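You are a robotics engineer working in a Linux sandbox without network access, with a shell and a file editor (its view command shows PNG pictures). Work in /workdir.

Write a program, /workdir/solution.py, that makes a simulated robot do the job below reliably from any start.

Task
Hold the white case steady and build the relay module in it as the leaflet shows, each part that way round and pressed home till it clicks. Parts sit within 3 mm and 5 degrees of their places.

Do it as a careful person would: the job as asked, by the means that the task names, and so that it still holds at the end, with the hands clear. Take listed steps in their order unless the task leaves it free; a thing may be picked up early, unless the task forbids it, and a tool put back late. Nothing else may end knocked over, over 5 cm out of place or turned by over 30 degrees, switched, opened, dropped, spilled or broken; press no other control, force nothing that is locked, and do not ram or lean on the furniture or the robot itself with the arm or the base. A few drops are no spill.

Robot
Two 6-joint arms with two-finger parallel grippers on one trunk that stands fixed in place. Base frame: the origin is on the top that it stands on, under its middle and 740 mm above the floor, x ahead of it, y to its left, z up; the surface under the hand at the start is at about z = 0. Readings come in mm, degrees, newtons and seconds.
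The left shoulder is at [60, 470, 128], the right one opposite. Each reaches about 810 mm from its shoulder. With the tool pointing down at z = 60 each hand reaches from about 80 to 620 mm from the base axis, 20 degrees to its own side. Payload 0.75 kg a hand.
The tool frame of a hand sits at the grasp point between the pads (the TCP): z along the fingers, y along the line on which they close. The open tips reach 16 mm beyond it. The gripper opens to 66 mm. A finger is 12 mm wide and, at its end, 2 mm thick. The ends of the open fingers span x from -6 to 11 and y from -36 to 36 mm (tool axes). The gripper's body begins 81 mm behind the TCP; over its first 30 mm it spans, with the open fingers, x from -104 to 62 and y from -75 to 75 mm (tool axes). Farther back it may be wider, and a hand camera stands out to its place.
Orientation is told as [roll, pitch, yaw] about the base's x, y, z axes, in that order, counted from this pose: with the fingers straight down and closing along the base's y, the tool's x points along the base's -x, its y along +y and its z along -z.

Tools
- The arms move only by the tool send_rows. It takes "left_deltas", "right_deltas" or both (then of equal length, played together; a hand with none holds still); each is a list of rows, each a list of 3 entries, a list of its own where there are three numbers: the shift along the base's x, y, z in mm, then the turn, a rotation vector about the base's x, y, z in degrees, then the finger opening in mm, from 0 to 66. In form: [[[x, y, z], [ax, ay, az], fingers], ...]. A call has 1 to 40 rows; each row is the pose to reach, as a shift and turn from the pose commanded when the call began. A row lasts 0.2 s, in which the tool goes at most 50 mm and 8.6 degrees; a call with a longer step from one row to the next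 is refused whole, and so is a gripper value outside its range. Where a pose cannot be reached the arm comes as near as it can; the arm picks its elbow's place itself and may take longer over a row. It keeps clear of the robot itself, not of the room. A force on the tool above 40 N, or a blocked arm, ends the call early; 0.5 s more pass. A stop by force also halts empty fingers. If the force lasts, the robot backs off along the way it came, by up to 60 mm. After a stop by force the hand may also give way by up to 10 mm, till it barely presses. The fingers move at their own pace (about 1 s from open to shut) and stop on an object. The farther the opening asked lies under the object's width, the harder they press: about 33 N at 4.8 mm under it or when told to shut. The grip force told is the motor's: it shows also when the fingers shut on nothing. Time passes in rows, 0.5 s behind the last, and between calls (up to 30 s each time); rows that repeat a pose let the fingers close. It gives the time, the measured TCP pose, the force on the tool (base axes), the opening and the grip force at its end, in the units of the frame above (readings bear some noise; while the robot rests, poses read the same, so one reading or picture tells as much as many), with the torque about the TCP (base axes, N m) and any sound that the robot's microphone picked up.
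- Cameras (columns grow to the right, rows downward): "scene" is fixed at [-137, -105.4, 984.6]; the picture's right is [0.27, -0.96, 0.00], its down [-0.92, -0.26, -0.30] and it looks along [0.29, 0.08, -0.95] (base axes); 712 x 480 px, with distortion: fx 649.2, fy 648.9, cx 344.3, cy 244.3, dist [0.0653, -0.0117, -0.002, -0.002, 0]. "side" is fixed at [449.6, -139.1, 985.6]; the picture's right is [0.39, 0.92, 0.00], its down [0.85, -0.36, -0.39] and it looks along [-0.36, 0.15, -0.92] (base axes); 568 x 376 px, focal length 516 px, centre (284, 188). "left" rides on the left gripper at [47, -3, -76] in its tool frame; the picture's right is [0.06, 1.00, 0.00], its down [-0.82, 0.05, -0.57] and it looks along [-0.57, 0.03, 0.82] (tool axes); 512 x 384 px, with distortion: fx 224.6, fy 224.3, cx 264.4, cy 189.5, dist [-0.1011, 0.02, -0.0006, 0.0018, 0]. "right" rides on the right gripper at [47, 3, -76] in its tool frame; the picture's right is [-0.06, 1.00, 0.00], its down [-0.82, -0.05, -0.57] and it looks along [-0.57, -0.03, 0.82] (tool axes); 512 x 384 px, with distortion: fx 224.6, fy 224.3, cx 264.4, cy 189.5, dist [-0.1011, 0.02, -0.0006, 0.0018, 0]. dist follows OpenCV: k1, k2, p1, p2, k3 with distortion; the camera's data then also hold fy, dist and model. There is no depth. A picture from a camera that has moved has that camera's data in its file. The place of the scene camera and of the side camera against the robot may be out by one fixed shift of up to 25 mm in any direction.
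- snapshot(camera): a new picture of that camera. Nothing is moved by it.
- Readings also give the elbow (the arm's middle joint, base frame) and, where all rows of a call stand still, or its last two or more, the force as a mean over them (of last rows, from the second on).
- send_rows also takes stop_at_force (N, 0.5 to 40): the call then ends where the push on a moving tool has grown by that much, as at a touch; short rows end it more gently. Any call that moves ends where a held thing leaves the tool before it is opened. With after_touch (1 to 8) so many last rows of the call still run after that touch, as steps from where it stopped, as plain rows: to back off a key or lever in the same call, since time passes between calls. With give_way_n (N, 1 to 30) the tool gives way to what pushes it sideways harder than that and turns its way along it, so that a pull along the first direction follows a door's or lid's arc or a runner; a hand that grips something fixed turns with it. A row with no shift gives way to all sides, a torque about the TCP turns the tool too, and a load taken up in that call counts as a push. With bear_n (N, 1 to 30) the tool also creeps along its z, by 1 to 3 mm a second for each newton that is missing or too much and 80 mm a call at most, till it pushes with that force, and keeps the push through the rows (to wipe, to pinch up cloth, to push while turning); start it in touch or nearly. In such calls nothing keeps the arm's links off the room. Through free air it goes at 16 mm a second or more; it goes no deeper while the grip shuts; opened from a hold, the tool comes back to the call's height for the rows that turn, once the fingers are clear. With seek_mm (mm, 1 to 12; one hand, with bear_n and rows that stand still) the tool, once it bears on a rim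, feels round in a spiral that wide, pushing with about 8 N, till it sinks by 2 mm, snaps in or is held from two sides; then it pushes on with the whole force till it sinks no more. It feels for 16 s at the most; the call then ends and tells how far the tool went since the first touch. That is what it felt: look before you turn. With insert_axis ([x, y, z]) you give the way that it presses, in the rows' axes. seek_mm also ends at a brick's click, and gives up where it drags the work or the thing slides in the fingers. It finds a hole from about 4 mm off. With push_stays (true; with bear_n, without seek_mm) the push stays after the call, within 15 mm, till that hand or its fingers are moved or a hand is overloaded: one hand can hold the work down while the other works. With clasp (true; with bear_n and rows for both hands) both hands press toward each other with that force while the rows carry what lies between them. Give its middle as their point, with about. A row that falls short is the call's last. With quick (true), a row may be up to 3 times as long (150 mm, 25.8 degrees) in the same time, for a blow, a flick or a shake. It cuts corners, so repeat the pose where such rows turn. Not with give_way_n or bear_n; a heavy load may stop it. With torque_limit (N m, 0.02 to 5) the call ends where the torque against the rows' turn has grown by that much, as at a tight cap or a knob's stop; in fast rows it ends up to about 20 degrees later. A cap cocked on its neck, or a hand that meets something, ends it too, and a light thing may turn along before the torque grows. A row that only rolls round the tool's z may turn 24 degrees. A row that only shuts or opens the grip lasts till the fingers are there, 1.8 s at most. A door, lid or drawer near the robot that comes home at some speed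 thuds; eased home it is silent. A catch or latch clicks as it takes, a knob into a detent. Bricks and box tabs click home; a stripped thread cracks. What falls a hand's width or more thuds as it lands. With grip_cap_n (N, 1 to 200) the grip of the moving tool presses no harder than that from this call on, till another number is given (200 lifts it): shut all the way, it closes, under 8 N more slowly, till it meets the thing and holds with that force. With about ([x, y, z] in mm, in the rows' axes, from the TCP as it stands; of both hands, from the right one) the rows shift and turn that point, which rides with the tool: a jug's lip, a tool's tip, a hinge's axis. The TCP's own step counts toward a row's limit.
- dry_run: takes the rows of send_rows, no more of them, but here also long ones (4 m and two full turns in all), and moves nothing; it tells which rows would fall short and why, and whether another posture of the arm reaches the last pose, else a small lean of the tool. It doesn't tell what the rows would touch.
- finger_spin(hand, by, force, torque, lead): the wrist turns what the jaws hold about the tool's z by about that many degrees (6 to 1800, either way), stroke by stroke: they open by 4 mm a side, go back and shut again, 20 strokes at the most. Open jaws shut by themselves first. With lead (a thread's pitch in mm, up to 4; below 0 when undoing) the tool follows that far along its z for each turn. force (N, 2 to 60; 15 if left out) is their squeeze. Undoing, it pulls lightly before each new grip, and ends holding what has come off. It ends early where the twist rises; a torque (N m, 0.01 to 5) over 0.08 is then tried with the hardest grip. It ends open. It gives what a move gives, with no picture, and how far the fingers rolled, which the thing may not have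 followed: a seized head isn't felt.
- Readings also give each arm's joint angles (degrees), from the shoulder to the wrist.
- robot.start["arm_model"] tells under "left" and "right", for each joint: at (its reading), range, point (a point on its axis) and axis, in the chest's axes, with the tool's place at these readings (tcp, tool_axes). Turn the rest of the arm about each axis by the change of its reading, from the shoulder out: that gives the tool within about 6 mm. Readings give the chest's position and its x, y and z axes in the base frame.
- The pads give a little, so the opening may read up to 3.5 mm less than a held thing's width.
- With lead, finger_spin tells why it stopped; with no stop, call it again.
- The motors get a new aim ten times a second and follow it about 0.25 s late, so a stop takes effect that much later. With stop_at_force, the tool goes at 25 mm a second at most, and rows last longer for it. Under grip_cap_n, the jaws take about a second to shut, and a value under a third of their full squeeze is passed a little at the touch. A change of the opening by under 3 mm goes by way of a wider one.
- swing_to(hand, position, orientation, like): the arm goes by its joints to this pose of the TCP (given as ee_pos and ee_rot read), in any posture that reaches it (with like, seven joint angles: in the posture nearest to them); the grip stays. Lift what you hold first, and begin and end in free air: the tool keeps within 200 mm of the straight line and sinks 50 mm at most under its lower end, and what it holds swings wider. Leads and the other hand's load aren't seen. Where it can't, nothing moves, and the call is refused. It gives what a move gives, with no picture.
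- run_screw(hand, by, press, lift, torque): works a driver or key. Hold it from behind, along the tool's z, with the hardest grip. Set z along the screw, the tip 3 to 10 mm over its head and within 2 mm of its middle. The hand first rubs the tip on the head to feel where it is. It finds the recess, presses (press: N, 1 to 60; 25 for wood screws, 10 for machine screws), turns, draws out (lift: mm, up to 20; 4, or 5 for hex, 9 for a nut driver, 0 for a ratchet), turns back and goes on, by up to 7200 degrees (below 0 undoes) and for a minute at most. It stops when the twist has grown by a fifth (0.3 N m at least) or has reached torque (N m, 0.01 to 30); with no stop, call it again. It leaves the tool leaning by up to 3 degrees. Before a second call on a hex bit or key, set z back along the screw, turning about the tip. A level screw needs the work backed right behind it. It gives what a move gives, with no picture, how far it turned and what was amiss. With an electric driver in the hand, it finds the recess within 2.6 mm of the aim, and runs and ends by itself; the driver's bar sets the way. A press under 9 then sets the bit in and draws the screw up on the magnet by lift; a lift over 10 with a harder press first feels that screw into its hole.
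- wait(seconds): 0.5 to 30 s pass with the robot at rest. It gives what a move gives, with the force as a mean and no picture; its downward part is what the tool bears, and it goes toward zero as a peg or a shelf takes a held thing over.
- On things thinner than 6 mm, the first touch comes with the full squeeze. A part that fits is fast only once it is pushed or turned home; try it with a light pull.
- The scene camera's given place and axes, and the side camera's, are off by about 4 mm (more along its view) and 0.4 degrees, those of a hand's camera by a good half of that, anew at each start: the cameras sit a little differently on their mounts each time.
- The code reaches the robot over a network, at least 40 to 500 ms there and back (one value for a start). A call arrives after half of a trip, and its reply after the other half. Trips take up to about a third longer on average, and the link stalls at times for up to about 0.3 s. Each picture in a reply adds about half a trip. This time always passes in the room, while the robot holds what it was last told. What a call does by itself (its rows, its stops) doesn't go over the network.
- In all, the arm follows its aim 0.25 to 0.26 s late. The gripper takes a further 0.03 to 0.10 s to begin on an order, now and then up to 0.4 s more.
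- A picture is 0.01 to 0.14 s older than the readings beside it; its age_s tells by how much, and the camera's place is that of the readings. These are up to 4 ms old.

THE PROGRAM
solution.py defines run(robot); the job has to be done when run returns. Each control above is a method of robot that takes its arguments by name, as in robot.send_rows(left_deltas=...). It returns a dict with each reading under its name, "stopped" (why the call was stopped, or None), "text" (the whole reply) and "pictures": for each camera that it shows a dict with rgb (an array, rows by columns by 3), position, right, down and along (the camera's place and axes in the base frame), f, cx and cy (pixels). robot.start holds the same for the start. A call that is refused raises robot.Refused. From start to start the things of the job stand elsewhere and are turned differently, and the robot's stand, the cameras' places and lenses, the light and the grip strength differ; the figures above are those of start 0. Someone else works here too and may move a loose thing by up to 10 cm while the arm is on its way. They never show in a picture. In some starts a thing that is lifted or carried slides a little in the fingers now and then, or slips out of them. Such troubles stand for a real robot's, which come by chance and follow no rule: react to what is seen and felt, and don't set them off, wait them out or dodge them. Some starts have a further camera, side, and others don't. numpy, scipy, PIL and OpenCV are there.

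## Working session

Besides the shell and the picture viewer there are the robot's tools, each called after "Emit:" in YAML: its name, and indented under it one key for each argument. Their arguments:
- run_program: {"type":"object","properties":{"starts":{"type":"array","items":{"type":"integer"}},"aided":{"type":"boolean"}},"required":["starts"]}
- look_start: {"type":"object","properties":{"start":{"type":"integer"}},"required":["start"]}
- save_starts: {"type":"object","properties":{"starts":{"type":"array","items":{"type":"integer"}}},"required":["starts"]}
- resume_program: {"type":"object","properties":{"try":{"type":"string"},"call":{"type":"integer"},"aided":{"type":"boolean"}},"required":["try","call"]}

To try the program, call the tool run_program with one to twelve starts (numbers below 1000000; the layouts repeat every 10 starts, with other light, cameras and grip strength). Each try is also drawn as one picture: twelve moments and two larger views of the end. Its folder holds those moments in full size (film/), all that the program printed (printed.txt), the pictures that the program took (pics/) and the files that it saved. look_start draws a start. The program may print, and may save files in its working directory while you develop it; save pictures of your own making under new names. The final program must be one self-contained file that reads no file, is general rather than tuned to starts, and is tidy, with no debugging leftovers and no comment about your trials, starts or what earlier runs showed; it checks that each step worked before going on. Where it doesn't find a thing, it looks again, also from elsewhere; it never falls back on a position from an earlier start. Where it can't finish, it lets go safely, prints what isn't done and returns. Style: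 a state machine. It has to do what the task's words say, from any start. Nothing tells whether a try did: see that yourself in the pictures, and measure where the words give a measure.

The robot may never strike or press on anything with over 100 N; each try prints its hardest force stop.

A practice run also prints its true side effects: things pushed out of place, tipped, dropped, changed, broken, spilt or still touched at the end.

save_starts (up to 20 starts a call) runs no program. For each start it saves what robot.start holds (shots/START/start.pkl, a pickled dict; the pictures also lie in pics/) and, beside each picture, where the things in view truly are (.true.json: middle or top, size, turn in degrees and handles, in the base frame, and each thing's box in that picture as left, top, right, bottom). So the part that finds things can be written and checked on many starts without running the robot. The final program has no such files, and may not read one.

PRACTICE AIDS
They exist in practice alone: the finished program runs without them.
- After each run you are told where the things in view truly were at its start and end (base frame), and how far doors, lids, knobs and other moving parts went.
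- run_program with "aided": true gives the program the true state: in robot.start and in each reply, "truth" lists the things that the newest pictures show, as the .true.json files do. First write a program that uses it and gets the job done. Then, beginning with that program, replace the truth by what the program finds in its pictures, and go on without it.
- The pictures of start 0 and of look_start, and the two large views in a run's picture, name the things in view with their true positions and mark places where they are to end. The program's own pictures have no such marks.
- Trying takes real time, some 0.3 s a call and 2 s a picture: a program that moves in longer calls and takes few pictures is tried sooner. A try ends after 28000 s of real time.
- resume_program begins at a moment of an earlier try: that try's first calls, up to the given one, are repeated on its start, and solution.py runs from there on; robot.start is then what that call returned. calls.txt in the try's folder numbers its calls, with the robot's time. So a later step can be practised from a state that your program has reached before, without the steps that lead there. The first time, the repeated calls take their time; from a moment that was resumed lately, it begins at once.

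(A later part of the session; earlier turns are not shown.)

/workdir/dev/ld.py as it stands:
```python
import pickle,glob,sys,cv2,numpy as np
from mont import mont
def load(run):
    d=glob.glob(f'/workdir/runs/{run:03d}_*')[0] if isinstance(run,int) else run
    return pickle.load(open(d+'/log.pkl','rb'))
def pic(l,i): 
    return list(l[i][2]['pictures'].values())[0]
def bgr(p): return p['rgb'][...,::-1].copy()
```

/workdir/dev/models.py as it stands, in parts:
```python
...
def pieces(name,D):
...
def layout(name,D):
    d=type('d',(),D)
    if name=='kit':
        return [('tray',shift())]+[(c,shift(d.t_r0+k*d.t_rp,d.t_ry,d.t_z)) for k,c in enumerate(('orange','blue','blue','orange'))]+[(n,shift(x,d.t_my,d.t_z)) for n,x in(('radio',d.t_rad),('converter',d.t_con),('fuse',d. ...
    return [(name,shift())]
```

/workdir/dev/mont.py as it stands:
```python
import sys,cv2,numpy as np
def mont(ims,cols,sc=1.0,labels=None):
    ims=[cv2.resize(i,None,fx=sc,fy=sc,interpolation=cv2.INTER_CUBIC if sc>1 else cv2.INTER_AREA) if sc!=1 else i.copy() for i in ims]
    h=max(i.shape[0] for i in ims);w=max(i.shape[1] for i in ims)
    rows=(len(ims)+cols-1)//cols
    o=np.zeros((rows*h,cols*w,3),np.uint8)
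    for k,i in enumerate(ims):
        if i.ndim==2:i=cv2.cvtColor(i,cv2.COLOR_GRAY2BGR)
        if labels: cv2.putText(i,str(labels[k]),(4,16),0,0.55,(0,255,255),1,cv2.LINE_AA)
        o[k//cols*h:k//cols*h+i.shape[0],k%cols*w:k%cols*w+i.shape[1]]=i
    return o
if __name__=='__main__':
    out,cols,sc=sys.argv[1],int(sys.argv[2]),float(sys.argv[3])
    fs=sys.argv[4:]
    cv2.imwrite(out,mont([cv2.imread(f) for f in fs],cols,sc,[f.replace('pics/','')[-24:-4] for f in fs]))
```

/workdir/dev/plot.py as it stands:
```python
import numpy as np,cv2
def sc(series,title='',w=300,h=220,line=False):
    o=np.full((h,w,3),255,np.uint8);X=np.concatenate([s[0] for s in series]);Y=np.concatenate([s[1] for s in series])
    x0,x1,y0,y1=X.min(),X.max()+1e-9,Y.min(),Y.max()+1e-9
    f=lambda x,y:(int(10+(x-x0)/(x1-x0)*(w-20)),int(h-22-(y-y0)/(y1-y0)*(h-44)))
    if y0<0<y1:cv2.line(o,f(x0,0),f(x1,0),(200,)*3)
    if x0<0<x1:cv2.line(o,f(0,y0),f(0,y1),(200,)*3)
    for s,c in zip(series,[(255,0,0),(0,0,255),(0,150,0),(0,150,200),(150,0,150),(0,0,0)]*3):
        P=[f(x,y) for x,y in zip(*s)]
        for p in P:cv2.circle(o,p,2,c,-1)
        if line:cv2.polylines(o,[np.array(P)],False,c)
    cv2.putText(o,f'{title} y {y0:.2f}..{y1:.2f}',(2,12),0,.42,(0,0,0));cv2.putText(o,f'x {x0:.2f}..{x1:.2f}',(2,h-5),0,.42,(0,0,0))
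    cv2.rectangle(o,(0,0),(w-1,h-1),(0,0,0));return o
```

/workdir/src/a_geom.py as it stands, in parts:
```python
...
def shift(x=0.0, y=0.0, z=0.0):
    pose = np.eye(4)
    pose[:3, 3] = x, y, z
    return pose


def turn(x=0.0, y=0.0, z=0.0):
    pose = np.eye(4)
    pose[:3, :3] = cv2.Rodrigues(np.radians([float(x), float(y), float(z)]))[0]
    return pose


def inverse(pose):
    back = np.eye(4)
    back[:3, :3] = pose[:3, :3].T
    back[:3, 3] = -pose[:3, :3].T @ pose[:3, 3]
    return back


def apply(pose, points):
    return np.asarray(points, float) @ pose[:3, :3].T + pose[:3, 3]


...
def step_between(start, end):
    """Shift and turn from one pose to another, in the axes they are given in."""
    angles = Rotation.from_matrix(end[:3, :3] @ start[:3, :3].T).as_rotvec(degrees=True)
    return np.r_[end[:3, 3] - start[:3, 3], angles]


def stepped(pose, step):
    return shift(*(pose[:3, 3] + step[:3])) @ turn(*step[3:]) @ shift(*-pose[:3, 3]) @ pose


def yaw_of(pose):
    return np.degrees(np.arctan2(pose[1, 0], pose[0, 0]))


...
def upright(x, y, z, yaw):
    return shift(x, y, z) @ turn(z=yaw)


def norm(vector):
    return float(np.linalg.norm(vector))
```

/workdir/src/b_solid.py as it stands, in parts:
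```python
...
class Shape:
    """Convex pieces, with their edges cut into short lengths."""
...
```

```bash
cd /workdir/src; cat > e_arm.py <<'E'
# ----------------------------------------------------------------------------
# Arms: kinematics, and moves that allow for the joints' friction.
# ----------------------------------------------------------------------------

HANDS = ('left', 'right')
FINGERS_DOWN = np.diag([-1.0, 1.0, -1.0, 1.0])
UPPER_ARM, FOREARM, WRIST_TO_TCP = np.array([59.55, 0.0, 300.0]), 300.0, 199.7
JOINT_LOW = np.array([-175.0, -104.0, 2.0, -175.0, -105.0, -175.0])
JOINT_HIGH = np.array([175.0, 70.0, 178.0, 175.0, 126.0, 175.0])
STIFFNESS = np.array([0.75, 4.6, 3.96, 0.18, 0.65, 0.18])  # N m a degree
OPEN = 66.0


def mirror(hand):
    return 1.0 if hand == 'right' else -1.0


def links(hand, joints):
    """Frames of the upper arm, the forearm, the wrist and the TCP."""
    sign = mirror(hand)
    upper = shift(60, -470 * sign, 128) @ turn(z=sign * joints[0]) @ turn(y=joints[1])
    fore = upper @ shift(*UPPER_ARM) @ turn(y=joints[2] - 90)
    wrist = fore @ shift(FOREARM) @ turn(x=sign * joints[3]) @ turn(y=joints[4])
    return upper, fore, wrist, wrist @ turn(x=sign * joints[5]) @ shift(WRIST_TO_TCP) @ turn(y=90)


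def tcp_at(hand, joints):
    return links(hand, joints)[3]


def joints_for(hand, pose):
    """Joint angles for a TCP pose, elbow up; None if it is out of the arm's length."""
    sign = mirror(hand)
    wrist = pose[:3, 3] - WRIST_TO_TCP * pose[:3, 2] - [60, -470 * sign, 128]
    upper, reach = norm(UPPER_ARM), norm(wrist)
    if not 20 < reach < upper + FOREARM - 0.1:
        return None
    offset = np.arctan2(UPPER_ARM[0], UPPER_ARM[2])
    at_shoulder = np.arccos((upper ** 2 + reach ** 2 - FOREARM ** 2) / (2 * upper * reach))
    at_elbow = np.arccos((upper ** 2 + FOREARM ** 2 - reach ** 2) / (2 * upper * FOREARM))
    pan, lean, bend = np.degrees([np.arctan2(wrist[1], wrist[0]),
                                  np.arctan2(norm(wrist[:2]), wrist[2]) - at_shoulder - offset,
                                  np.pi - at_elbow + offset])
    rest = (inverse(turn(z=pan) @ turn(y=lean + bend - 90)) @ pose @ turn(y=-90))[:3, :3]
    roll, pitch, spin = np.degrees([np.arctan2(rest[1, 0], -rest[2, 0]),
                                    np.arccos(np.clip(rest[0, 0], -1, 1)),
                                    np.arctan2(rest[0, 1], rest[0, 2])])
    return np.array([sign * pan, lean, bend, sign * roll, pitch, sign * spin])


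def jacobian(hand, joints):
    """TCP shift (mm) and turn (degrees) for a degree of each joint."""
    here = tcp_at(hand, joints)
    return np.stack([step_between(here, tcp_at(hand, joints + 0.01 * axis)) / 0.01
                     for axis in np.eye(6)], axis=1)


def pointing(position, yaw=0.0, pitch=0.0, roll=0.0):
    """A TCP pose with the fingers down, then leant in its own axes."""
    return shift(*position) @ turn(z=yaw) @ FINGERS_DOWN @ turn(y=pitch) @ turn(x=roll)


class Arm:
    """One arm. Each joint sticks until its aim is beyond a band round where it stands."""

    def __init__(self, hand, link):
        self.hand, self.link = hand, link
        self.opening = OPEN
        self.read(link.reply)
        self.aim = self.pose.copy()
        self.band_middle = np.zeros(6)

    def read(self, reply):
        self.pose = shift(*reply[self.hand + '_ee_pos'])
        self.pose[:3, :3] = Rotation.from_euler('xyz', reply[self.hand + '_ee_rot'], degrees=True).as_matrix()
        self.pose = self.pose @ FINGERS_DOWN
        told = np.delete(np.array(reply[self.hand + '_joint angles'], float), 2)
        solved = joints_for(self.hand, self.pose)
        self.joints = solved if solved is not None and np.abs(solved - told).max() < 1 else told
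        self.gap = reply[self.hand + '_opening']
        self.force = np.array(reply[self.hand + '_contact_force'])

    def band(self):
        """Half the friction band of each joint; the shoulder's grows with the arm's reach."""
        _, fore, wrist, _ = links(self.hand, self.joints)
        shoulder = np.array([60, -470 * mirror(self.hand)])
        reach = (norm(fore[:2, 3] - shoulder) + norm(wrist[:2, 3] - shoulder)) / 600
        return np.array([0.17, 0.55 + 0.62 * reach, 0.48, 0.2, 0.2, 0.15])

    def lead(self):
        """How far each joint's aim is ahead of it."""
        aimed = joints_for(self.hand, self.aim)
        return self.band_middle.copy() if aimed is None else aimed - self.joints

    def play(self, poses, opening=None, free=True, **options):
        """Sends the aim through poses, one a row."""
        if opening is not None:
            self.opening = float(opening)
        before = self.joints
        steps = [step_between(self.aim, pose) for pose in poses]
        rows = [[s[:3].tolist(), s[3:].tolist(), self.opening] for s in steps]
        self.aim = poses[-1]
        reply = self.link.call('send_rows', **{self.hand + '_deltas': rows}, **options)
        if free and not reply['stopped']:
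            lead, band, moved = self.lead(), self.band(), self.joints - before
            sliding = np.abs(moved) > 0.25
            self.band_middle = np.where(sliding, lead - np.sign(moved) * band,
                                        np.clip(self.band_middle, lead - band, lead + band))
        return reply

    def aim_at(self, joints, speed=8.0, **options):
        """Takes the aim to these joint angles in short, even rows."""
        step = step_between(self.aim, tcp_at(self.hand, joints))
        count = int(np.ceil(max(norm(step[:3]) / speed, norm(step[3:]) / 3, 1)))
        return self.play([stepped(self.aim, step * k / count) for k in range(1, count + 1)], **options)

    def aim_for(self, goal):
        """Joint aims that just draw each joint to the goal."""
        wanted = joints_for(self.hand, goal)
        error = wanted - self.joints
        pull = np.clip(error / np.array([0.03, 0.08, 0.06, 0.12, 0.12, 0.2]), -1, 1)
        return wanted + self.band_middle + pull * self.band()

    def settle(self, goal, tolerance=0.5, tries=5):
        """Brings the read pose to a goal nearby."""
        for _ in range(tries):
            error = step_between(self.pose, goal)
            if max(norm(error[:2]), abs(error[2]) / 2, norm(error[3:]) / 1.0) < tolerance:
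                return True
            self.aim_at(self.aim_for(goal))
        return False

    def line(self, goal):
        """Poses along a straight way of the TCP, turning as the joints would."""
        wanted = joints_for(self.hand, goal)
        count = int(max(norm(goal[:3, 3] - self.pose[:3, 3]) / 4, np.abs(wanted - self.joints).max(), 1)) + 1
        poses = []
        for share in np.arange(1, count + 1) / count:
            pose = tcp_at(self.hand, self.joints + share * (wanted - self.joints))
            pose[:3, 3] = self.pose[:3, 3] + share * (goal[:3, 3] - self.pose[:3, 3])
            poses.append(pose)
        return poses

    def follow(self, poses, opening=None, speed=28.0):
        """Runs along closely spaced poses, easing in and out."""
        final = tcp_at(self.hand, self.aim_for(poses[-1]))
        first_lead, last_lead = step_between(self.pose, self.aim), step_between(poses[-1], final)
        aims = [stepped(pose, first_lead + (last_lead - first_lead) * (k + 1) / len(poses))
                for k, pose in enumerate(poses)]
        steps = [step_between(a, b) for a, b in zip([self.aim] + aims, aims)]
        cost = np.cumsum([max(norm(s[:3]) / speed, norm(s[3:]) / 6.0, 1e-6) for s in steps])
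        rows, done = [], 0.0
        while done < cost[-1] - 1e-6:
            done += min(1.0, 0.4 + 0.6 * done, 0.25 + 0.5 * (cost[-1] - done))
            rows.append(aims[min(np.searchsorted(cost, done), len(aims) - 1)])
        for first in range(0, len(rows), 24):
            reply = self.play(rows[first:first + 24], opening)
            if reply['stopped']:
                break
        return reply


class Link:
    """The robot's controls, keeping both arms' readings up to date."""

    def __init__(self, robot):
        self.robot, self.reply = robot, robot.start
        self.arms = {hand: Arm(hand, self) for hand in HANDS}

    def call(self, control, **arguments):
        reply = getattr(self.robot, control)(**arguments)
        if 'left_ee_pos' in reply:
            self.reply = reply
            for arm in self.arms.values():
                arm.read(reply)
                if 'commanded pose is now the measured' in reply['text']:
                    arm.aim = arm.pose.copy()
        return reply


E
cd ../dev; cat > exp_head.py <<'E'
import pickle,time,json
np.set_printoptions(precision=2,suppress=True,linewidth=170)
class Rec:
    def __init__(s,r):s.r=r;s.start=r.start;s.log=[];s.Refused=r.Refused;s.notes=[]
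    def __getattr__(s,n):
        def f(**k):
            r=getattr(s.r,n)(**k);s.log.append((n,k,r));return r
        return f
    def save(s):pickle.dump((s.start,s.log),open('log.pkl','wb'));pickle.dump(s.notes,open('notes.pkl','wb'))
def group(name):return [(Shape(pieces(n,D),5 if n in('board','case','hood','tray') else 3.5),T) for n,T in layout(name,D)]
def truth_pose(t):return upright(t['centre'][0],t['centre'][1],t['foot_top_z'][0],t['yaw'])
def run(robot):
    r=Rec(robot)
    try:main(r)
    finally:r.save()
E
cat > mkexp.sh <<'E'
cd /workdir; (cat src/a_geom.py src/b_solid.py src/d_view.py src/e_arm.py dev/dims.py; [ -f dev/dims.json ] && echo "D.update($(cat dev/dims.json))"; cat dev/models.py dev/exp_head.py "$@") > solution.py
E
cat > e1.py <<'E'
def main(r):
    L=Link(r);A=L.arms;T={}
    for t in r.start['truth']:T.setdefault(t['name'],[]).append(truth_pose(t))
    def go(h,P,op=None,fine=False):
        a=A[h];q=joints_for(h,P)
        if q is None or (q<JOINT_LOW).any() or (q>JOINT_HIGH).any():print('unreach',P[:3,3],q);return
        x=a.follow(a.line(P),op)
        e=[step_between(a.pose,P)]
        if x['stopped'] or 'reach' in x['text'] or 'leant' in x['text']:print(x['text'][-300:])
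        if fine:
            for k in range(4):a.aim_at(a.aim_for(P));e.append(step_between(a.pose,P))
            print(' '.join(f'({v[0]:.1f} {v[1]:.1f} {v[2]:.1f}|{norm(v[3:]):.1f})' for v in e))
    def snap(h,tag):L.call('snapshot',camera=h);r.notes.append((len(r.log)-1,tag))
    def view(h,c,yaw,pitch,dist,tag,off=0,fine=False):
        P=pointing([0,0,0],yaw,pitch);a=np.radians(35-off)
        P[:3,3]=np.array(c)-P[:3,:3]@np.array([-np.sin(a),0,np.cos(a)])*dist-P[:3,:3]@[47,0,-76.]
        go(h,P,fine=fine);snap(h,tag)
    go('left',pointing([180,120,150],-45),fine=True)
    go('right',pointing([170,-200,150],45),fine=True)
    C=T['white module case'][0]
    view('left',C[:3,3],yaw_of(C),10,150,'case',-20)
    for op in(66,45,25,10,0,66):
        A['left'].play([A['left'].aim]*6,op);snap('left',f'op{op}')
    view('left',C[:3,3]+[0,0,10],yaw_of(C),-40,170,'case',5,True)
    go('left',pointing([130,200,130],-45))
    B=T['green relay board'][0];y=yaw_of(B)
    go('left',pointing([20,230,130],y+90,-20))
    view('left',apply(B,[0,-20,10]),y+90,-25,130,'board',8,True)
    view('left',apply(B,[0,-40,8]),y+90,-45,130,'board',-2)
    view('left',apply(B,[36,-42,10]),y+90,-40,115,'board',0)
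    go('left',pointing([20,230,130],y+90,0))
    view('left',apply(B,[20,0,10]),y,20,135,'board',15,True)
    view('left',apply(B,[0,0,10]),y+40,15,135,'board',15)
    go('left',pointing([130,220,150],y+90,0))
    H=T['grey module hood'][0]
    view('left',apply(H,[30,-10,35]),yaw_of(H)+90,-15,140,'hood',10)
    go('left',pointing([200,220,150],y,0))
    K=T['silver converter module'][0];y=yaw_of(K)
    for yaw,p,d in((180,20,200),(90,20,190),(135,0,170),(180,-20,170),(90,-25,170)):view('right',apply(K,[30,30,10]),y+yaw,p,d,'kit',15,True)
    view('right',apply(K,[80,0,10]),y+90,-20,125,'kit',10)
    go('right',pointing([150,-200,150],45))
    Pl=T['green terminal plug'][1];y=yaw_of(Pl)
    c=Pl[:3,3]+[0,0,7]
    for yaw,p in((0,0),(90,0),(180,0),(90,-25),(180,-20),(90,25)):view('right',c,y+90+yaw,p,112,'plug',8)
    go('right',pointing([150,-200,150],45))
    go('left',pointing([200,90,100],0))
    go('right',pointing([200,-130,140],90,-50));snap('right','grip')
    go('left',pointing([200,90,100],-90));snap('right','grip')
    go('left',pointing([200,110,100],90));snap('right','grip')
    snap('side','g');snap('scene','g')
E
sh mkexp.sh dev/e1.py
```

```text
(no output)
```

Emit:
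run_program:
  starts: [17]
  aided: true

```text
start 17: the program ran to its end; ended at 190 s after 111 calls; force stops 2, the hardest at 52 N; side effects: none; picture: runs/008_start17/film.png
truly, at the start (base frame, mm): white module case middle [186.0, 52.0, 7.0], turned -104.0 degrees; green relay board middle [55.0, 269.0, 28.0], turned -105.0 degrees; orange relay middle [228.0, -158.0, 21.0], turned -93.0 degrees; blue relay middle [223.0, -254.0, 21.0], turned -93.0 degrees; blue relay middle [225.0, -206.0, 21.0], turned -93.0 degrees; orange relay middle [220.0, -302.0, 21.0], turned -93.0 degrees; silver converter module middle [166.0, -195.0, 20.0], turned -93.0 degrees; red radio module middle [168.0, -151.0, 22.0], turned -93.0 degrees; yellow fuse middle [164.0, -233.0, 19.0], turned -93.0 degrees; grey module hood middle [215.0, 304.0, 24.0], turned -112.0 degrees; black display middle [161.0, -293.0, 15.0], turned -93.0 degrees; green terminal plug middle [73.0, -49.0, 7.0], turned -82.0 degrees; green terminal plug middle [55.0, -133.0, 7.0], turned -63.0 degrees; green terminal plug middle [72.0, -283.0, 7.0], turned 78.0 degrees; green terminal plug middle [69.0, -201.0, 7.0], turned 122.0 degrees; leaflet middle [431.0, 11.0, 133.0], turned -105.0 degrees
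truly, at the end (base frame, mm): white module case middle [181.0, 39.0, 7.0], turned -106.0 degrees; green relay board middle [60.0, 241.0, 28.0], turned -107.0 degrees; orange relay middle [228.0, -158.0, 21.0], turned -93.0 degrees; blue relay middle [223.0, -254.0, 21.0], turned -93.0 degrees; blue relay middle [225.0, -206.0, 21.0], turned -93.0 degrees; orange relay middle [220.0, -302.0, 21.0], turned -93.0 degrees; silver converter module middle [166.0, -195.0, 20.0], turned -93.0 degrees; red radio module middle [168.0, -151.0, 22.0], turned -93.0 degrees; yellow fuse middle [164.0, -233.0, 19.0], turned -93.0 degrees; grey module hood middle [215.0, 304.0, 24.0], turned -112.0 degrees; black display middle [161.0, -293.0, 15.0], turned -93.0 degrees; green terminal plug middle [73.0, -49.0, 7.0], turned -82.0 degrees; green terminal plug middle [55.0, -133.0, 7.0], turned -63.0 degrees; green terminal plug middle [72.0, -283.0, 7.0], turned 78.0 degrees; green terminal plug middle [69.0, -202.0, 7.0], turned 122.0 degrees; parts holder middle [196.0, -228.0, 6.0], turned -93.0 degrees
l passed its limit at 46 N (the readings are from after the stop); the commanded pose is now the measured one
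30.0]
chest position: [0.2, 0.1, 128.0]
chest axes: [[1.0, 0.0, 0.0], [0.0, 1.0, 0.0], [0.0, 0.0, 1.0]]
stops so far: 2, the hardest at 52 N
stopped in row 3 (left hand): the force on the tool passed its limit at 52 N (the readings are from after the stop); the commanded pose is now the measured one
(-0.4 0.4 2.4|0.7) (0.5 0.3 -0.4|0.2) (-1.0 -0.6 -0.2|0.3) (0.8 -0.7 -0.1|0.1) (0.0 0.9 0.0|0.3)
1, 128.0]
chest axes: [[1.0, 0.0001, 0.0], [-0.0001, 1.0, 0.0001], [0.0, -0.0001, 1.0]]
hardest press of base, trunk or arm so far: 36 N
stops so far: 3, the hardest at 52 N
stopped in row 5 (left hand): the arm was blocked (upper arm on something outside); the commanded pose is now the measured one
.9]
left joints allow a turn about the tool's z of: [130.0, -220.0]
the left upper arm leant on something, up to 4 N
chest position: [0.2, 0.1, 128.0]
chest axes: [[1.0, 0.0, 0.0], [0.0, 1.0, 0.0], [0.0, 0.0, 1.0]]
hardest press of base, trunk or arm so far: 36 N
stops so far: 3, the hardest at 52 N
(-2.3 -1.9 3.1|0.2) (1.8 1.1 -0.3|0.4) (-0.6 -0.1 -0.9|0.2) (-0.5 -0.4 0.3|0.1) (0.5 -0.1 -0.3|0.2)
(0.6 1.3 0.0|0.8) (-1.0 -0.8 0.3|0.4) (0.2 0.0 1.1|0.5) (0.5 0.3 0.7|0.4) (-0.9 -0.5 -1.2|0.4)
(0.3 0.2 -1.5|0.4) (0.5 0.9 1.2|0.2) (-0.7 -1.4 -1.5|0.5) (0.5 2.0 1.2|0.4) (-0.7 -2.6 -2.4|0.5)
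(1.9 2.0 0.2|0.9) (-0.2 0.0 0.6|0.3) (-1.4 -0.4 -1.0|0.4) (2.1 1.0 1.8|0.4) (-1.1 -0.9 -0.0|0.1)
(-0.0 -8.1 -4.0|2.0) (1.5 6.2 2.3|0.4) (-1.3 -1.5 -0.1|0.1) (-0.4 1.7 0.4|0.2) (0.7 -0.3 0.5|0.1)
et the robot's body; short by 1.0 mm and 5.0 degrees)
right joints allow a turn about the tool's z of: [0.0, -110.0]
chest position: [0.2, 0.1, 128.0]
chest axes: [[1.0, 0.0, 0.0], [0.0, 1.0, 0.0], [0.0, 0.0, 1.0]]
hardest press of base, trunk or arm so far: 36 N
stops so far: 3, the hardest at 52 N
et the robot's body; short by 5.0 mm and 2.0 degrees)
right joints allow a turn about the tool's z of: [0.0, -110.0]
chest position: [0.2, 0.1, 128.0]
chest axes: [[1.0, 0.0, 0.0], [0.0, 1.0, 0.0], [0.0, 0.0, 1.0]]
hardest press of base, trunk or arm so far: 36 N
stops so far: 3, the hardest at 52 N
s at the shoulder); short by 4.0 mm and 6.0 degrees)
right joints allow a turn about the tool's z of: [30.0, -310.0]
chest position: [0.2, 0.1, 128.0]
chest axes: [[1.0, 0.0, 0.0], [0.0, 1.0, 0.0], [0.0, 0.0, 1.0]]
hardest press of base, trunk or arm so far: 36 N
stops so far: 3, the hardest at 52 N
```

```bash
cd /workdir/dev; head -c 600 ../runs/008_start17/printed.txt; python3 - <<'E'
from ld import *
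s,l=load(8);N=pickle.load(open('../runs/008_start17/notes.pkl','rb'));print(N)
for i,(n,k,r) in enumerate(l):
    if n=='send_rows':
        x=[t for t in r['text'].split('\n') if 'leant' in t or 'reach' in t or 'stopped' in t]
        h='left' if 'left_deltas' in k else 'right'
        if x:print(i,r[h+'_ee_pos'],r[h+'_joint angles'],r[h+'_elbow'],[t[:200] for t in x])
sel=[(i,t) for i,t in N if t in('op66','op25','op0','grip','g')][1:]
cv2.imwrite('../v/a.png',mont([bgr(pic(l,i)) for i,t in sel],3,1,sel))
sel=[(i,t) for i,t in N if t in('board','hood','plug')]
cv2.imwrite('../v/b.png',mont([bgr(pic(l,i))[50:260,130:400] for i,t in sel],4,1.6,sel))
E
```

```text
(2.0 -1.1 -3.5|0.7) (-0.7 -0.6 1.1|0.5) (-0.2 1.2 -1.5|0.2) (0.4 -1.4 1.4|0.2) (-0.1 -0.2 -0.4|0.2)
(1.4 2.5 -2.4|0.3) (0.1 -1.5 -0.5|0.2) (0.1 -0.4 0.3|0.1) (0.4 0.8 -0.2|0.5) (-0.2 1.0 -0.1|0.4)
(0.3 -3.9 -2.7|1.6) (1.9 -0.4 0.8|0.4) (-1.0 1.5 -1.1|0.2) (0.1 -0.5 0.6|0.1) (-0.6 -0.1 -0.2|0.3)
(-0.6 -3.4 -0.3|0.5) (-0.7 0.5 -0.3|0.5) (0.8 0.2 -0.2|0.2) (-1.2 -1.2 0.3|0.4) (-0.4 0.8 -0.9|0.2)
hest position: [0.2, 0.1, 128.0]
chest axes: [[1.0, 0.0, 0.0], [0.0, 1.0, 0.0001], [0.0, -0.0001, 1.0]]
stops so far: 1, the hardest at 46 N
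stopped in row 4 (left hand): the force on the tool passed its [(11, 'case'), (13, 'op66'), (15, 'op45'), (17, 'op25'), (19, 'op10'), (21, 'op0'), (23, 'op66'), (29, 'case'), (37, 'board'), (39, 'board'), (41, 'board'), (48, 'board'), (50, 'board'), (53, 'hood'), (60, 'kit'), (66, 'kit'), (72, 'kit'), (78, 'kit'), (84, 'kit'), (86, 'kit'), (89, 'plug'), (91, 'plug'), (93, 'plug'), (95, 'plug'), (97, 'plug'), (99, 'plug'), (103, 'grip'), (105, 'grip'), (108, 'grip'), (109, 'g'), (110, 'g')]
38 [-3.6, 281.8, 46.8] [136.8, -4.8, 0.0, 142.0, -30.7, 66.9, 142.3] [35.1, 446.0, 432.1] ['stopped in row 4 (left hand): the force on the tool passed its limit at 46 N (the readings are from after the stop); the commanded pose is now the measured one']
40 [-7.7, 269.5, 43.4] [136.6, -1.7, 0.0, 140.1, -32.8, 66.6, 142.7] [22.9, 434.9, 429.9] ['stopped in row 3 (left hand): the force on the tool passed its limit at 52 N (the readings are from after the stop); the commanded pose is now the measured one']
52 [150.3, 254.1, 114.1] [72.6, -22.4, 0.0, 135.2, -6.9, 62.9, 56.7] [42.0, 526.9, 427.9] ['the left upper arm leant on something, up to 36 N', 'stopped in row 5 (left hand): the arm was blocked (upper arm on something outside); the commanded pose is now the measured one']
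54 [200.9, 214.4, 149.8] [60.9, -10.0, 0.0, 116.3, 0.4, 74.4, -43.6] [63.0, 464.1, 434.0] ['the left upper arm leant on something, up to 4 N']
98 [55.4, -125.9, 28.0] [90.1, 21.1, 0.0, 103.4, 1.2, 75.0, -61.9] [59.9, -306.3, 386.0] ["right hand out of reach, approached as far as the arm can: row 12 (row 12: the arm would meet the robot's body; short by 1.0 mm and 5.0 degrees)"]
100 [55.4, -125.6, 28.1] [90.1, 21.2, 0.0, 103.3, 1.2, 75.0, -61.9] [59.9, -306.3, 386.0] ["right hand out of reach, approached as far as the arm can: row 1 (row 1: the arm would meet the robot's body; short by 5.0 mm and 2.0 degrees)"]
102 [97.7, -152.5, 63.6] [84.3, -13.7, 0.0, 155.7, -170.0, 10.2, 136.6] [59.0, -482.8, 434.3] ['right hand out of reach, approached as far as the arm can: row 18 (row 18: joint 4 at its end (1 is at the shoulder); short by 4.0 mm and 6.0 degrees)']
```

View /workdir/v/a.png

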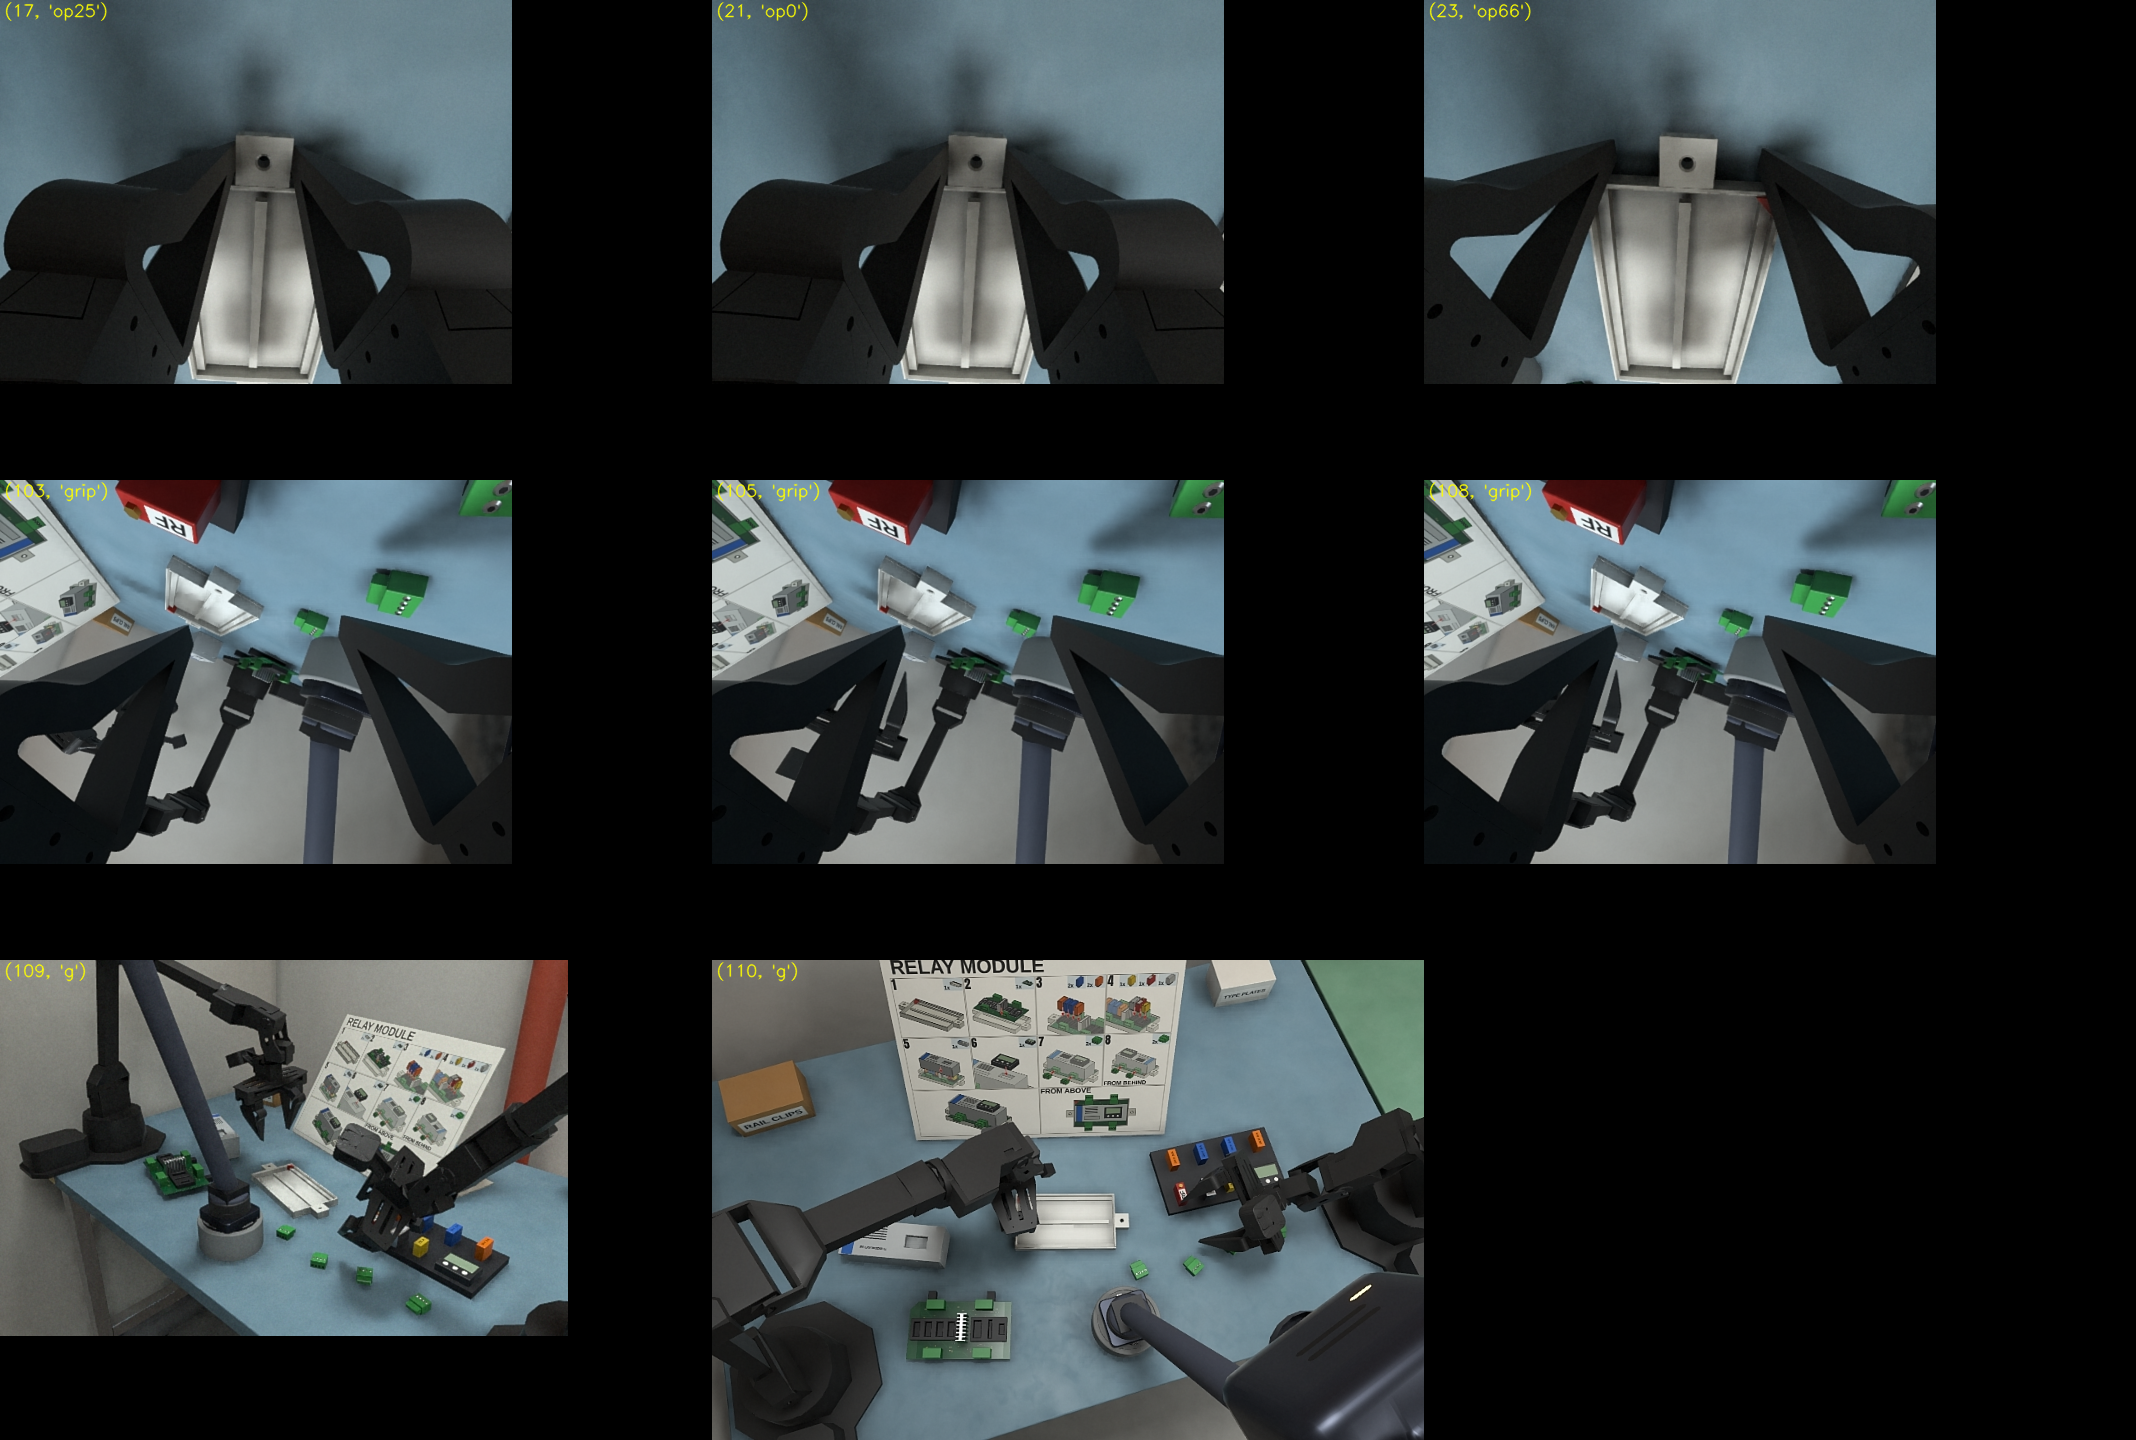

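View /workdir/v/b.png

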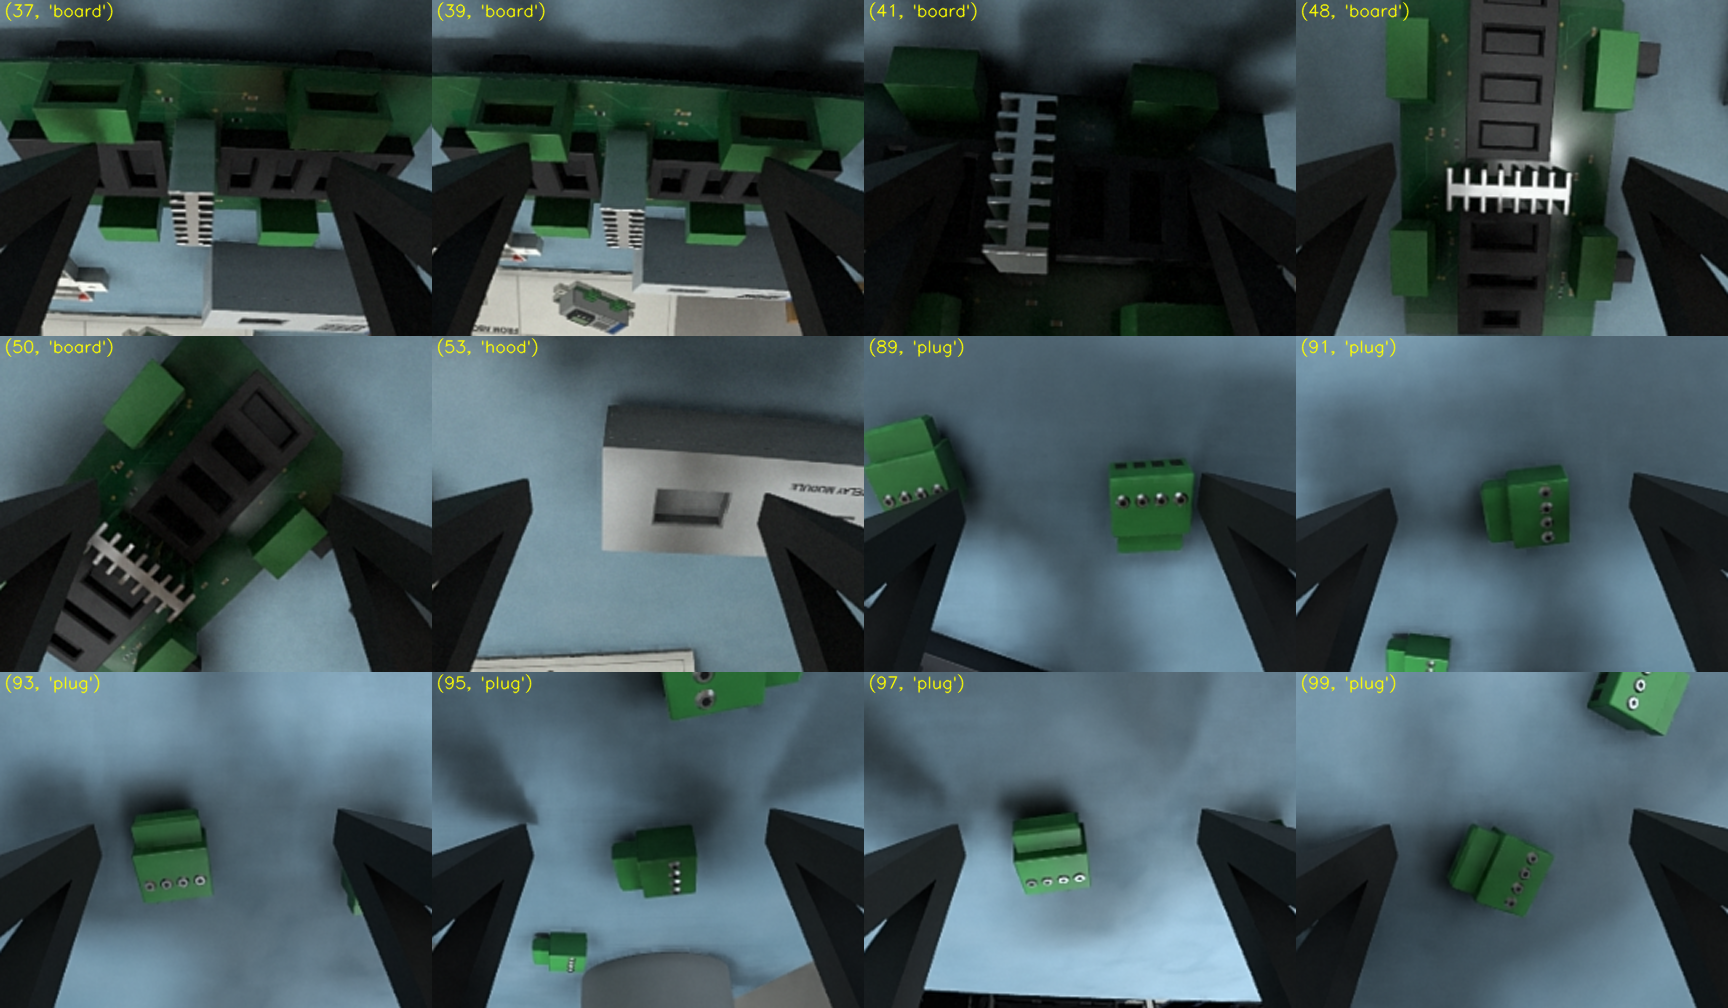

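```bash
cd /workdir/dev
cat > jl.py <<'E'
from vz import *
exec(open('/workdir/src/e_arm.py').read())
def trace(run,h):
    s,l=load(run)
    class K:reply=s
    a=Arm(h,K);aim=a.pose.copy();out=[];qa=a.joints.copy();t=0
    for i,(n,k,r) in enumerate(l):
        if 'left_ee_pos' not in r:continue
        q0=a.joints;a.read(r);rows=k.get(h+'_deltas');A=[]
        if rows:
            A=[joints_for(h,stepped(aim,np.r_[w[0],w[1]])) for w in rows];aim=stepped(aim,np.r_[rows[-1][0],rows[-1][1]])
        bad='commanded pose is now' in r['text'] or 'reach' in r['text']
        if bad:aim=a.pose.copy()
        q1=joints_for(h,aim)
        out.append(dict(i=i,n=len(rows or[]),qa0=qa,qa=q1,q0=q0,q=a.joints,A=A,t0=t,t=r['t'],bad=bad,F=a.force,band=a.band()));qa=q1;t=r['t']
    return out
E
python3 - <<'E'
from jl import *
for o in trace(8,'right'):
    if 55<=o['i']<=83 and o['n']:print(o['i'],o['n'],'daim',o['qa']-o['qa0'] if o['n']<4 else '','dq',o['q']-o['q0'] if o['n']<4 else np.sign(o['q']-o['q0']),'lead',o['qa']-o['q'], o['band'][1].round(2))
E
```

```text
55 10 daim  dq [-1.  1. -1. -1.  1. -1.] lead [ 0.22  0.54 -0.28 -0.59  0.19  0.13] 1.01
56 2 daim [ 0.66 -2.73  1.24 -0.02  0.4   0.55] dq [ 0.58 -0.78  0.41 -0.1   0.76  0.32] lead [ 0.3  -1.41  0.55 -0.52 -0.17  0.37] 1.0
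57 2 daim [-0.6   1.95 -1.09  0.16 -0.76 -0.26] dq [-0.32 -0.08 -0.16 -0.04 -0.4  -0.14] lead [ 0.02  0.63 -0.38 -0.32 -0.53  0.25] 1.0
58 1 daim [0.4  0.15 0.75 0.06 0.31 0.1 ] dq [ 0.03  0.26 -0.04  0.01 -0.01 -0.04] lead [ 0.39  0.52  0.42 -0.27 -0.21  0.39] 1.0
59 2 daim [ 0.   -2.11  0.21 -0.02  0.01  0.05] dq [ 0.02 -0.25  0.15  0.2  -0.04  0.1 ] lead [ 0.37 -1.34  0.47 -0.48 -0.16  0.34] 1.0
61 17 daim  dq [-1. -1.  1.  1. -1.  1.] lead [-0.33 -0.94  0.25  0.49 -0.3  -0.22] 0.94
62 1 daim [-0.38  2.27 -1.26  0.68  0.62 -0.91] dq [-0.31  0.47 -0.39  0.53 -0.03 -0.32] lead [-0.41  0.86 -0.62  0.65  0.35 -0.81] 0.94
63 2 daim [-0.08 -1.83  1.05  0.15  0.25 -0.29] dq [-0.02  0.22  0.03  0.11  0.37 -0.01] lead [-0.46 -1.19  0.41  0.69  0.23 -1.09] 0.94
64 1 daim [-0.05 -0.29  0.06 -0.09 -0.52 -0.28] dq [-0.06 -0.18  0.13  0.09 -0.05 -0.72] lead [-0.46 -1.3   0.34  0.5  -0.24 -0.66] 0.94
65 1 daim [ 0.19 -0.11 -0.96 -0.16  0.02  0.74] dq [ 0.02 -0.26 -0.22 -0.17 -0.11  0.45] lead [-0.29 -1.16 -0.4   0.51 -0.1  -0.38] 0.94
67 10 daim  dq [ 1. -1.  1. -1. -1. -1.] lead [ 0.1  -1.01  0.57 -0.1  -0.63 -0.38] 0.83
68 2 daim [ 0.23  1.8   0.17 -0.39 -0.4   0.6 ] dq [ 0.32  0.03  0.55 -0.53 -0.72  0.36] lead [ 0.    0.76  0.19  0.04 -0.31 -0.14] 0.83
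69 1 daim [-0.44  0.12 -1.34  0.54  0.73 -0.26] dq [-0.39  0.04 -0.61  0.6   0.28 -0.56] lead [-0.05  0.84 -0.54 -0.01  0.14  0.15] 0.83
70 2 daim [ 0.63  0.07  1.19 -0.85 -0.08  0.8 ] dq [ 0.25  0.05  0.53 -0.55  0.13  0.69] lead [ 0.34  0.86  0.12 -0.32 -0.06  0.26] 0.83
71 2 daim [ 0.04 -0.49 -1.26  0.45 -0.21 -0.5 ] dq [ 0.07 -0.01 -0.75  0.26 -0.06 -0.25] lead [ 0.32  0.38 -0.38 -0.12 -0.22  0.01] 0.83
73 10 daim  dq [-1. -1.  1.  1. -1. -1.] lead [ 0.44 -0.72  0.56 -0.6  -1.24  0.46] 0.82
74 1 daim [ 0.79  1.64 -0.66 -0.87 -0.98  0.75] dq [ 0.21  0.22  0.03 -0.1  -1.03 -0.27] lead [ 1.02  0.7  -0.13 -1.38 -1.19  1.47] 0.82
75 1 daim [ 0.24 -1.56 -0.26 -0.38  0.34  1.02] dq [ 0.38 -0.14 -0.3  -0.92  0.03  1.47] lead [ 0.88 -0.73 -0.09 -0.83 -0.88  1.02] 0.82
76 2 daim [-0.48  0.81  1.21  0.94 -0.05 -1.05] dq [-0.15 -0.1   0.71  0.94 -0.06 -0.92] lead [ 0.54  0.18  0.4  -0.83 -0.86  0.9 ] 0.82
77 1 daim [ 0.2   0.83 -1.42 -0.8   0.11  0.45] dq [-0.09  0.44 -0.71 -0.28  0.08  0.07] lead [ 0.84  0.58 -0.31 -1.34 -0.83  1.27] 0.82
79 18 daim  dq [ 1.  1. -1. -1.  1.  1.] lead [-0.17  0.18  0.51  0.42 -0.66 -0.07] 0.82
80 2 daim [-1.38 -2.03  1.78  2.17  0.12 -1.64] dq [-0.81 -1.05  1.97  1.9   0.1  -1.08] lead [-0.74 -0.8   0.33  0.69 -0.64 -0.63] 0.81
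81 2 daim [-0.23  2.27 -2.11 -0.53 -0.13 -0.26] dq [-0.53  1.   -1.52 -0.13  0.03 -0.54] lead [-0.44  0.47 -0.26  0.29 -0.79 -0.34] 0.81
82 1 daim [ 0.64 -1.97  1.33  0.2  -0.04  0.58] dq [ 0.19 -0.51  0.63  0.01  0.01  0.31] lead [ 0.02 -0.99  0.44  0.48 -0.84 -0.07] 0.81
83 1 daim [ 0.11  1.78 -1.22 -0.02 -0.02 -0.19] dq [ 0.34  0.28 -0.23 -0.14 -0.06  0.22] lead [-0.21  0.51 -0.55  0.61 -0.81 -0.47] 0.81
```

```bash
cd /workdir/dev; cat > e2.py <<'E'
def main(r):
    L=Link(r);A=L.arms
    a=A['left'];a.follow(a.line(pointing([200,200,130],-45)))
    a=A['right'];a.follow(a.line(pointing([180,-20,90],80)))
    q0=joints_for('right',a.aim);d=0;sg=np.array([1,1,-1,1,-1,1.])*[.5,1.2,1,.6,.6,.6]
    for leg,(n,st) in enumerate(((14,.2),(18,-.2),(18,.2))):
        for k in range(n):
            d+=st;a.play([tcp_at('right',q0+d*sg)])
        for k in range(6):L.call('wait',seconds=.5)
    for d in(-1.5,1.5,-1.5):
        a.play([tcp_at('right',q0+d*sg)])
        for k in range(5):L.call('wait',seconds=.5)
E
sh mkexp.sh dev/e2.py
```

```text
(no output)
```

Emit:
run_program:
  starts: [17]
  aided: true

```text
start 17: the program ran to its end; ended at 111 s after 88 calls; force stops 0; side effects: none; picture: runs/009_start17/film.png
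truly, at the start (base frame, mm): white module case middle [186.0, 52.0, 7.0], turned -104.0 degrees; green relay board middle [55.0, 269.0, 28.0], turned -105.0 degrees; orange relay middle [228.0, -158.0, 21.0], turned -93.0 degrees; blue relay middle [223.0, -254.0, 21.0], turned -93.0 degrees; blue relay middle [225.0, -206.0, 21.0], turned -93.0 degrees; orange relay middle [220.0, -302.0, 21.0], turned -93.0 degrees; silver converter module middle [166.0, -195.0, 20.0], turned -93.0 degrees; red radio module middle [168.0, -151.0, 22.0], turned -93.0 degrees; yellow fuse middle [164.0, -233.0, 19.0], turned -93.0 degrees; grey module hood middle [215.0, 304.0, 24.0], turned -112.0 degrees; black display middle [161.0, -293.0, 15.0], turned -93.0 degrees; green terminal plug middle [73.0, -49.0, 7.0], turned -82.0 degrees; green terminal plug middle [55.0, -133.0, 7.0], turned -63.0 degrees; green terminal plug middle [72.0, -283.0, 7.0], turned 78.0 degrees; green terminal plug middle [69.0, -201.0, 7.0], turned 122.0 degrees; leaflet middle [431.0, 11.0, 133.0], turned -105.0 degrees
truly, at the end (base frame, mm): white module case middle [186.0, 52.0, 7.0], turned -104.0 degrees; green relay board middle [55.0, 269.0, 28.0], turned -105.0 degrees; orange relay middle [228.0, -158.0, 21.0], turned -93.0 degrees; blue relay middle [223.0, -254.0, 21.0], turned -93.0 degrees; blue relay middle [225.0, -206.0, 21.0], turned -93.0 degrees; orange relay middle [220.0, -302.0, 21.0], turned -93.0 degrees; silver converter module middle [166.0, -195.0, 20.0], turned -93.0 degrees; red radio module middle [168.0, -151.0, 22.0], turned -93.0 degrees; yellow fuse middle [164.0, -233.0, 19.0], turned -93.0 degrees; grey module hood middle [215.0, 304.0, 24.0], turned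 -112.0 degrees; black display middle [161.0, -293.0, 15.0], turned -93.0 degrees; green terminal plug middle [73.0, -49.0, 7.0], turned -82.0 degrees; green terminal plug middle [55.0, -133.0, 7.0], turned -63.0 degrees; green terminal plug middle [72.0, -283.0, 7.0], turned 78.0 degrees; green terminal plug middle [69.0, -201.0, 7.0], turned 122.0 degrees; parts holder middle [196.0, -228.0, 6.0], turned -93.0 degrees
```

```bash
cd /workdir/dev; python3 - <<'E'
from jl import *
from plot import sc
O=[o for o in trace(9,'right') if o['i']>=2]
print([o['t'] for o in O[:22]])
k=np.arange(len(O));qa=np.array([o['qa'] for o in O]);q=np.array([o['q'] for o in O])
cv2.imwrite('../v/a.png',mont([sc([(k,qa[:,j]-qa[0,j]),(k,q[:,j]-qa[0,j]),(k,qa[:,j]-q[:,j])],f'j{j}',w=700,h=330,line=True) for j in range(6)],2))
E
```

```text
[7.9, 9.0, 10.2, 11.2, 12.3, 13.5, 14.5, 15.6, 16.8, 18.0, 19.0, 20.2, 21.2, 22.3, 23.7, 25.0, 26.5, 27.9, 29.2, 30.7, 31.7, 32.9]
```

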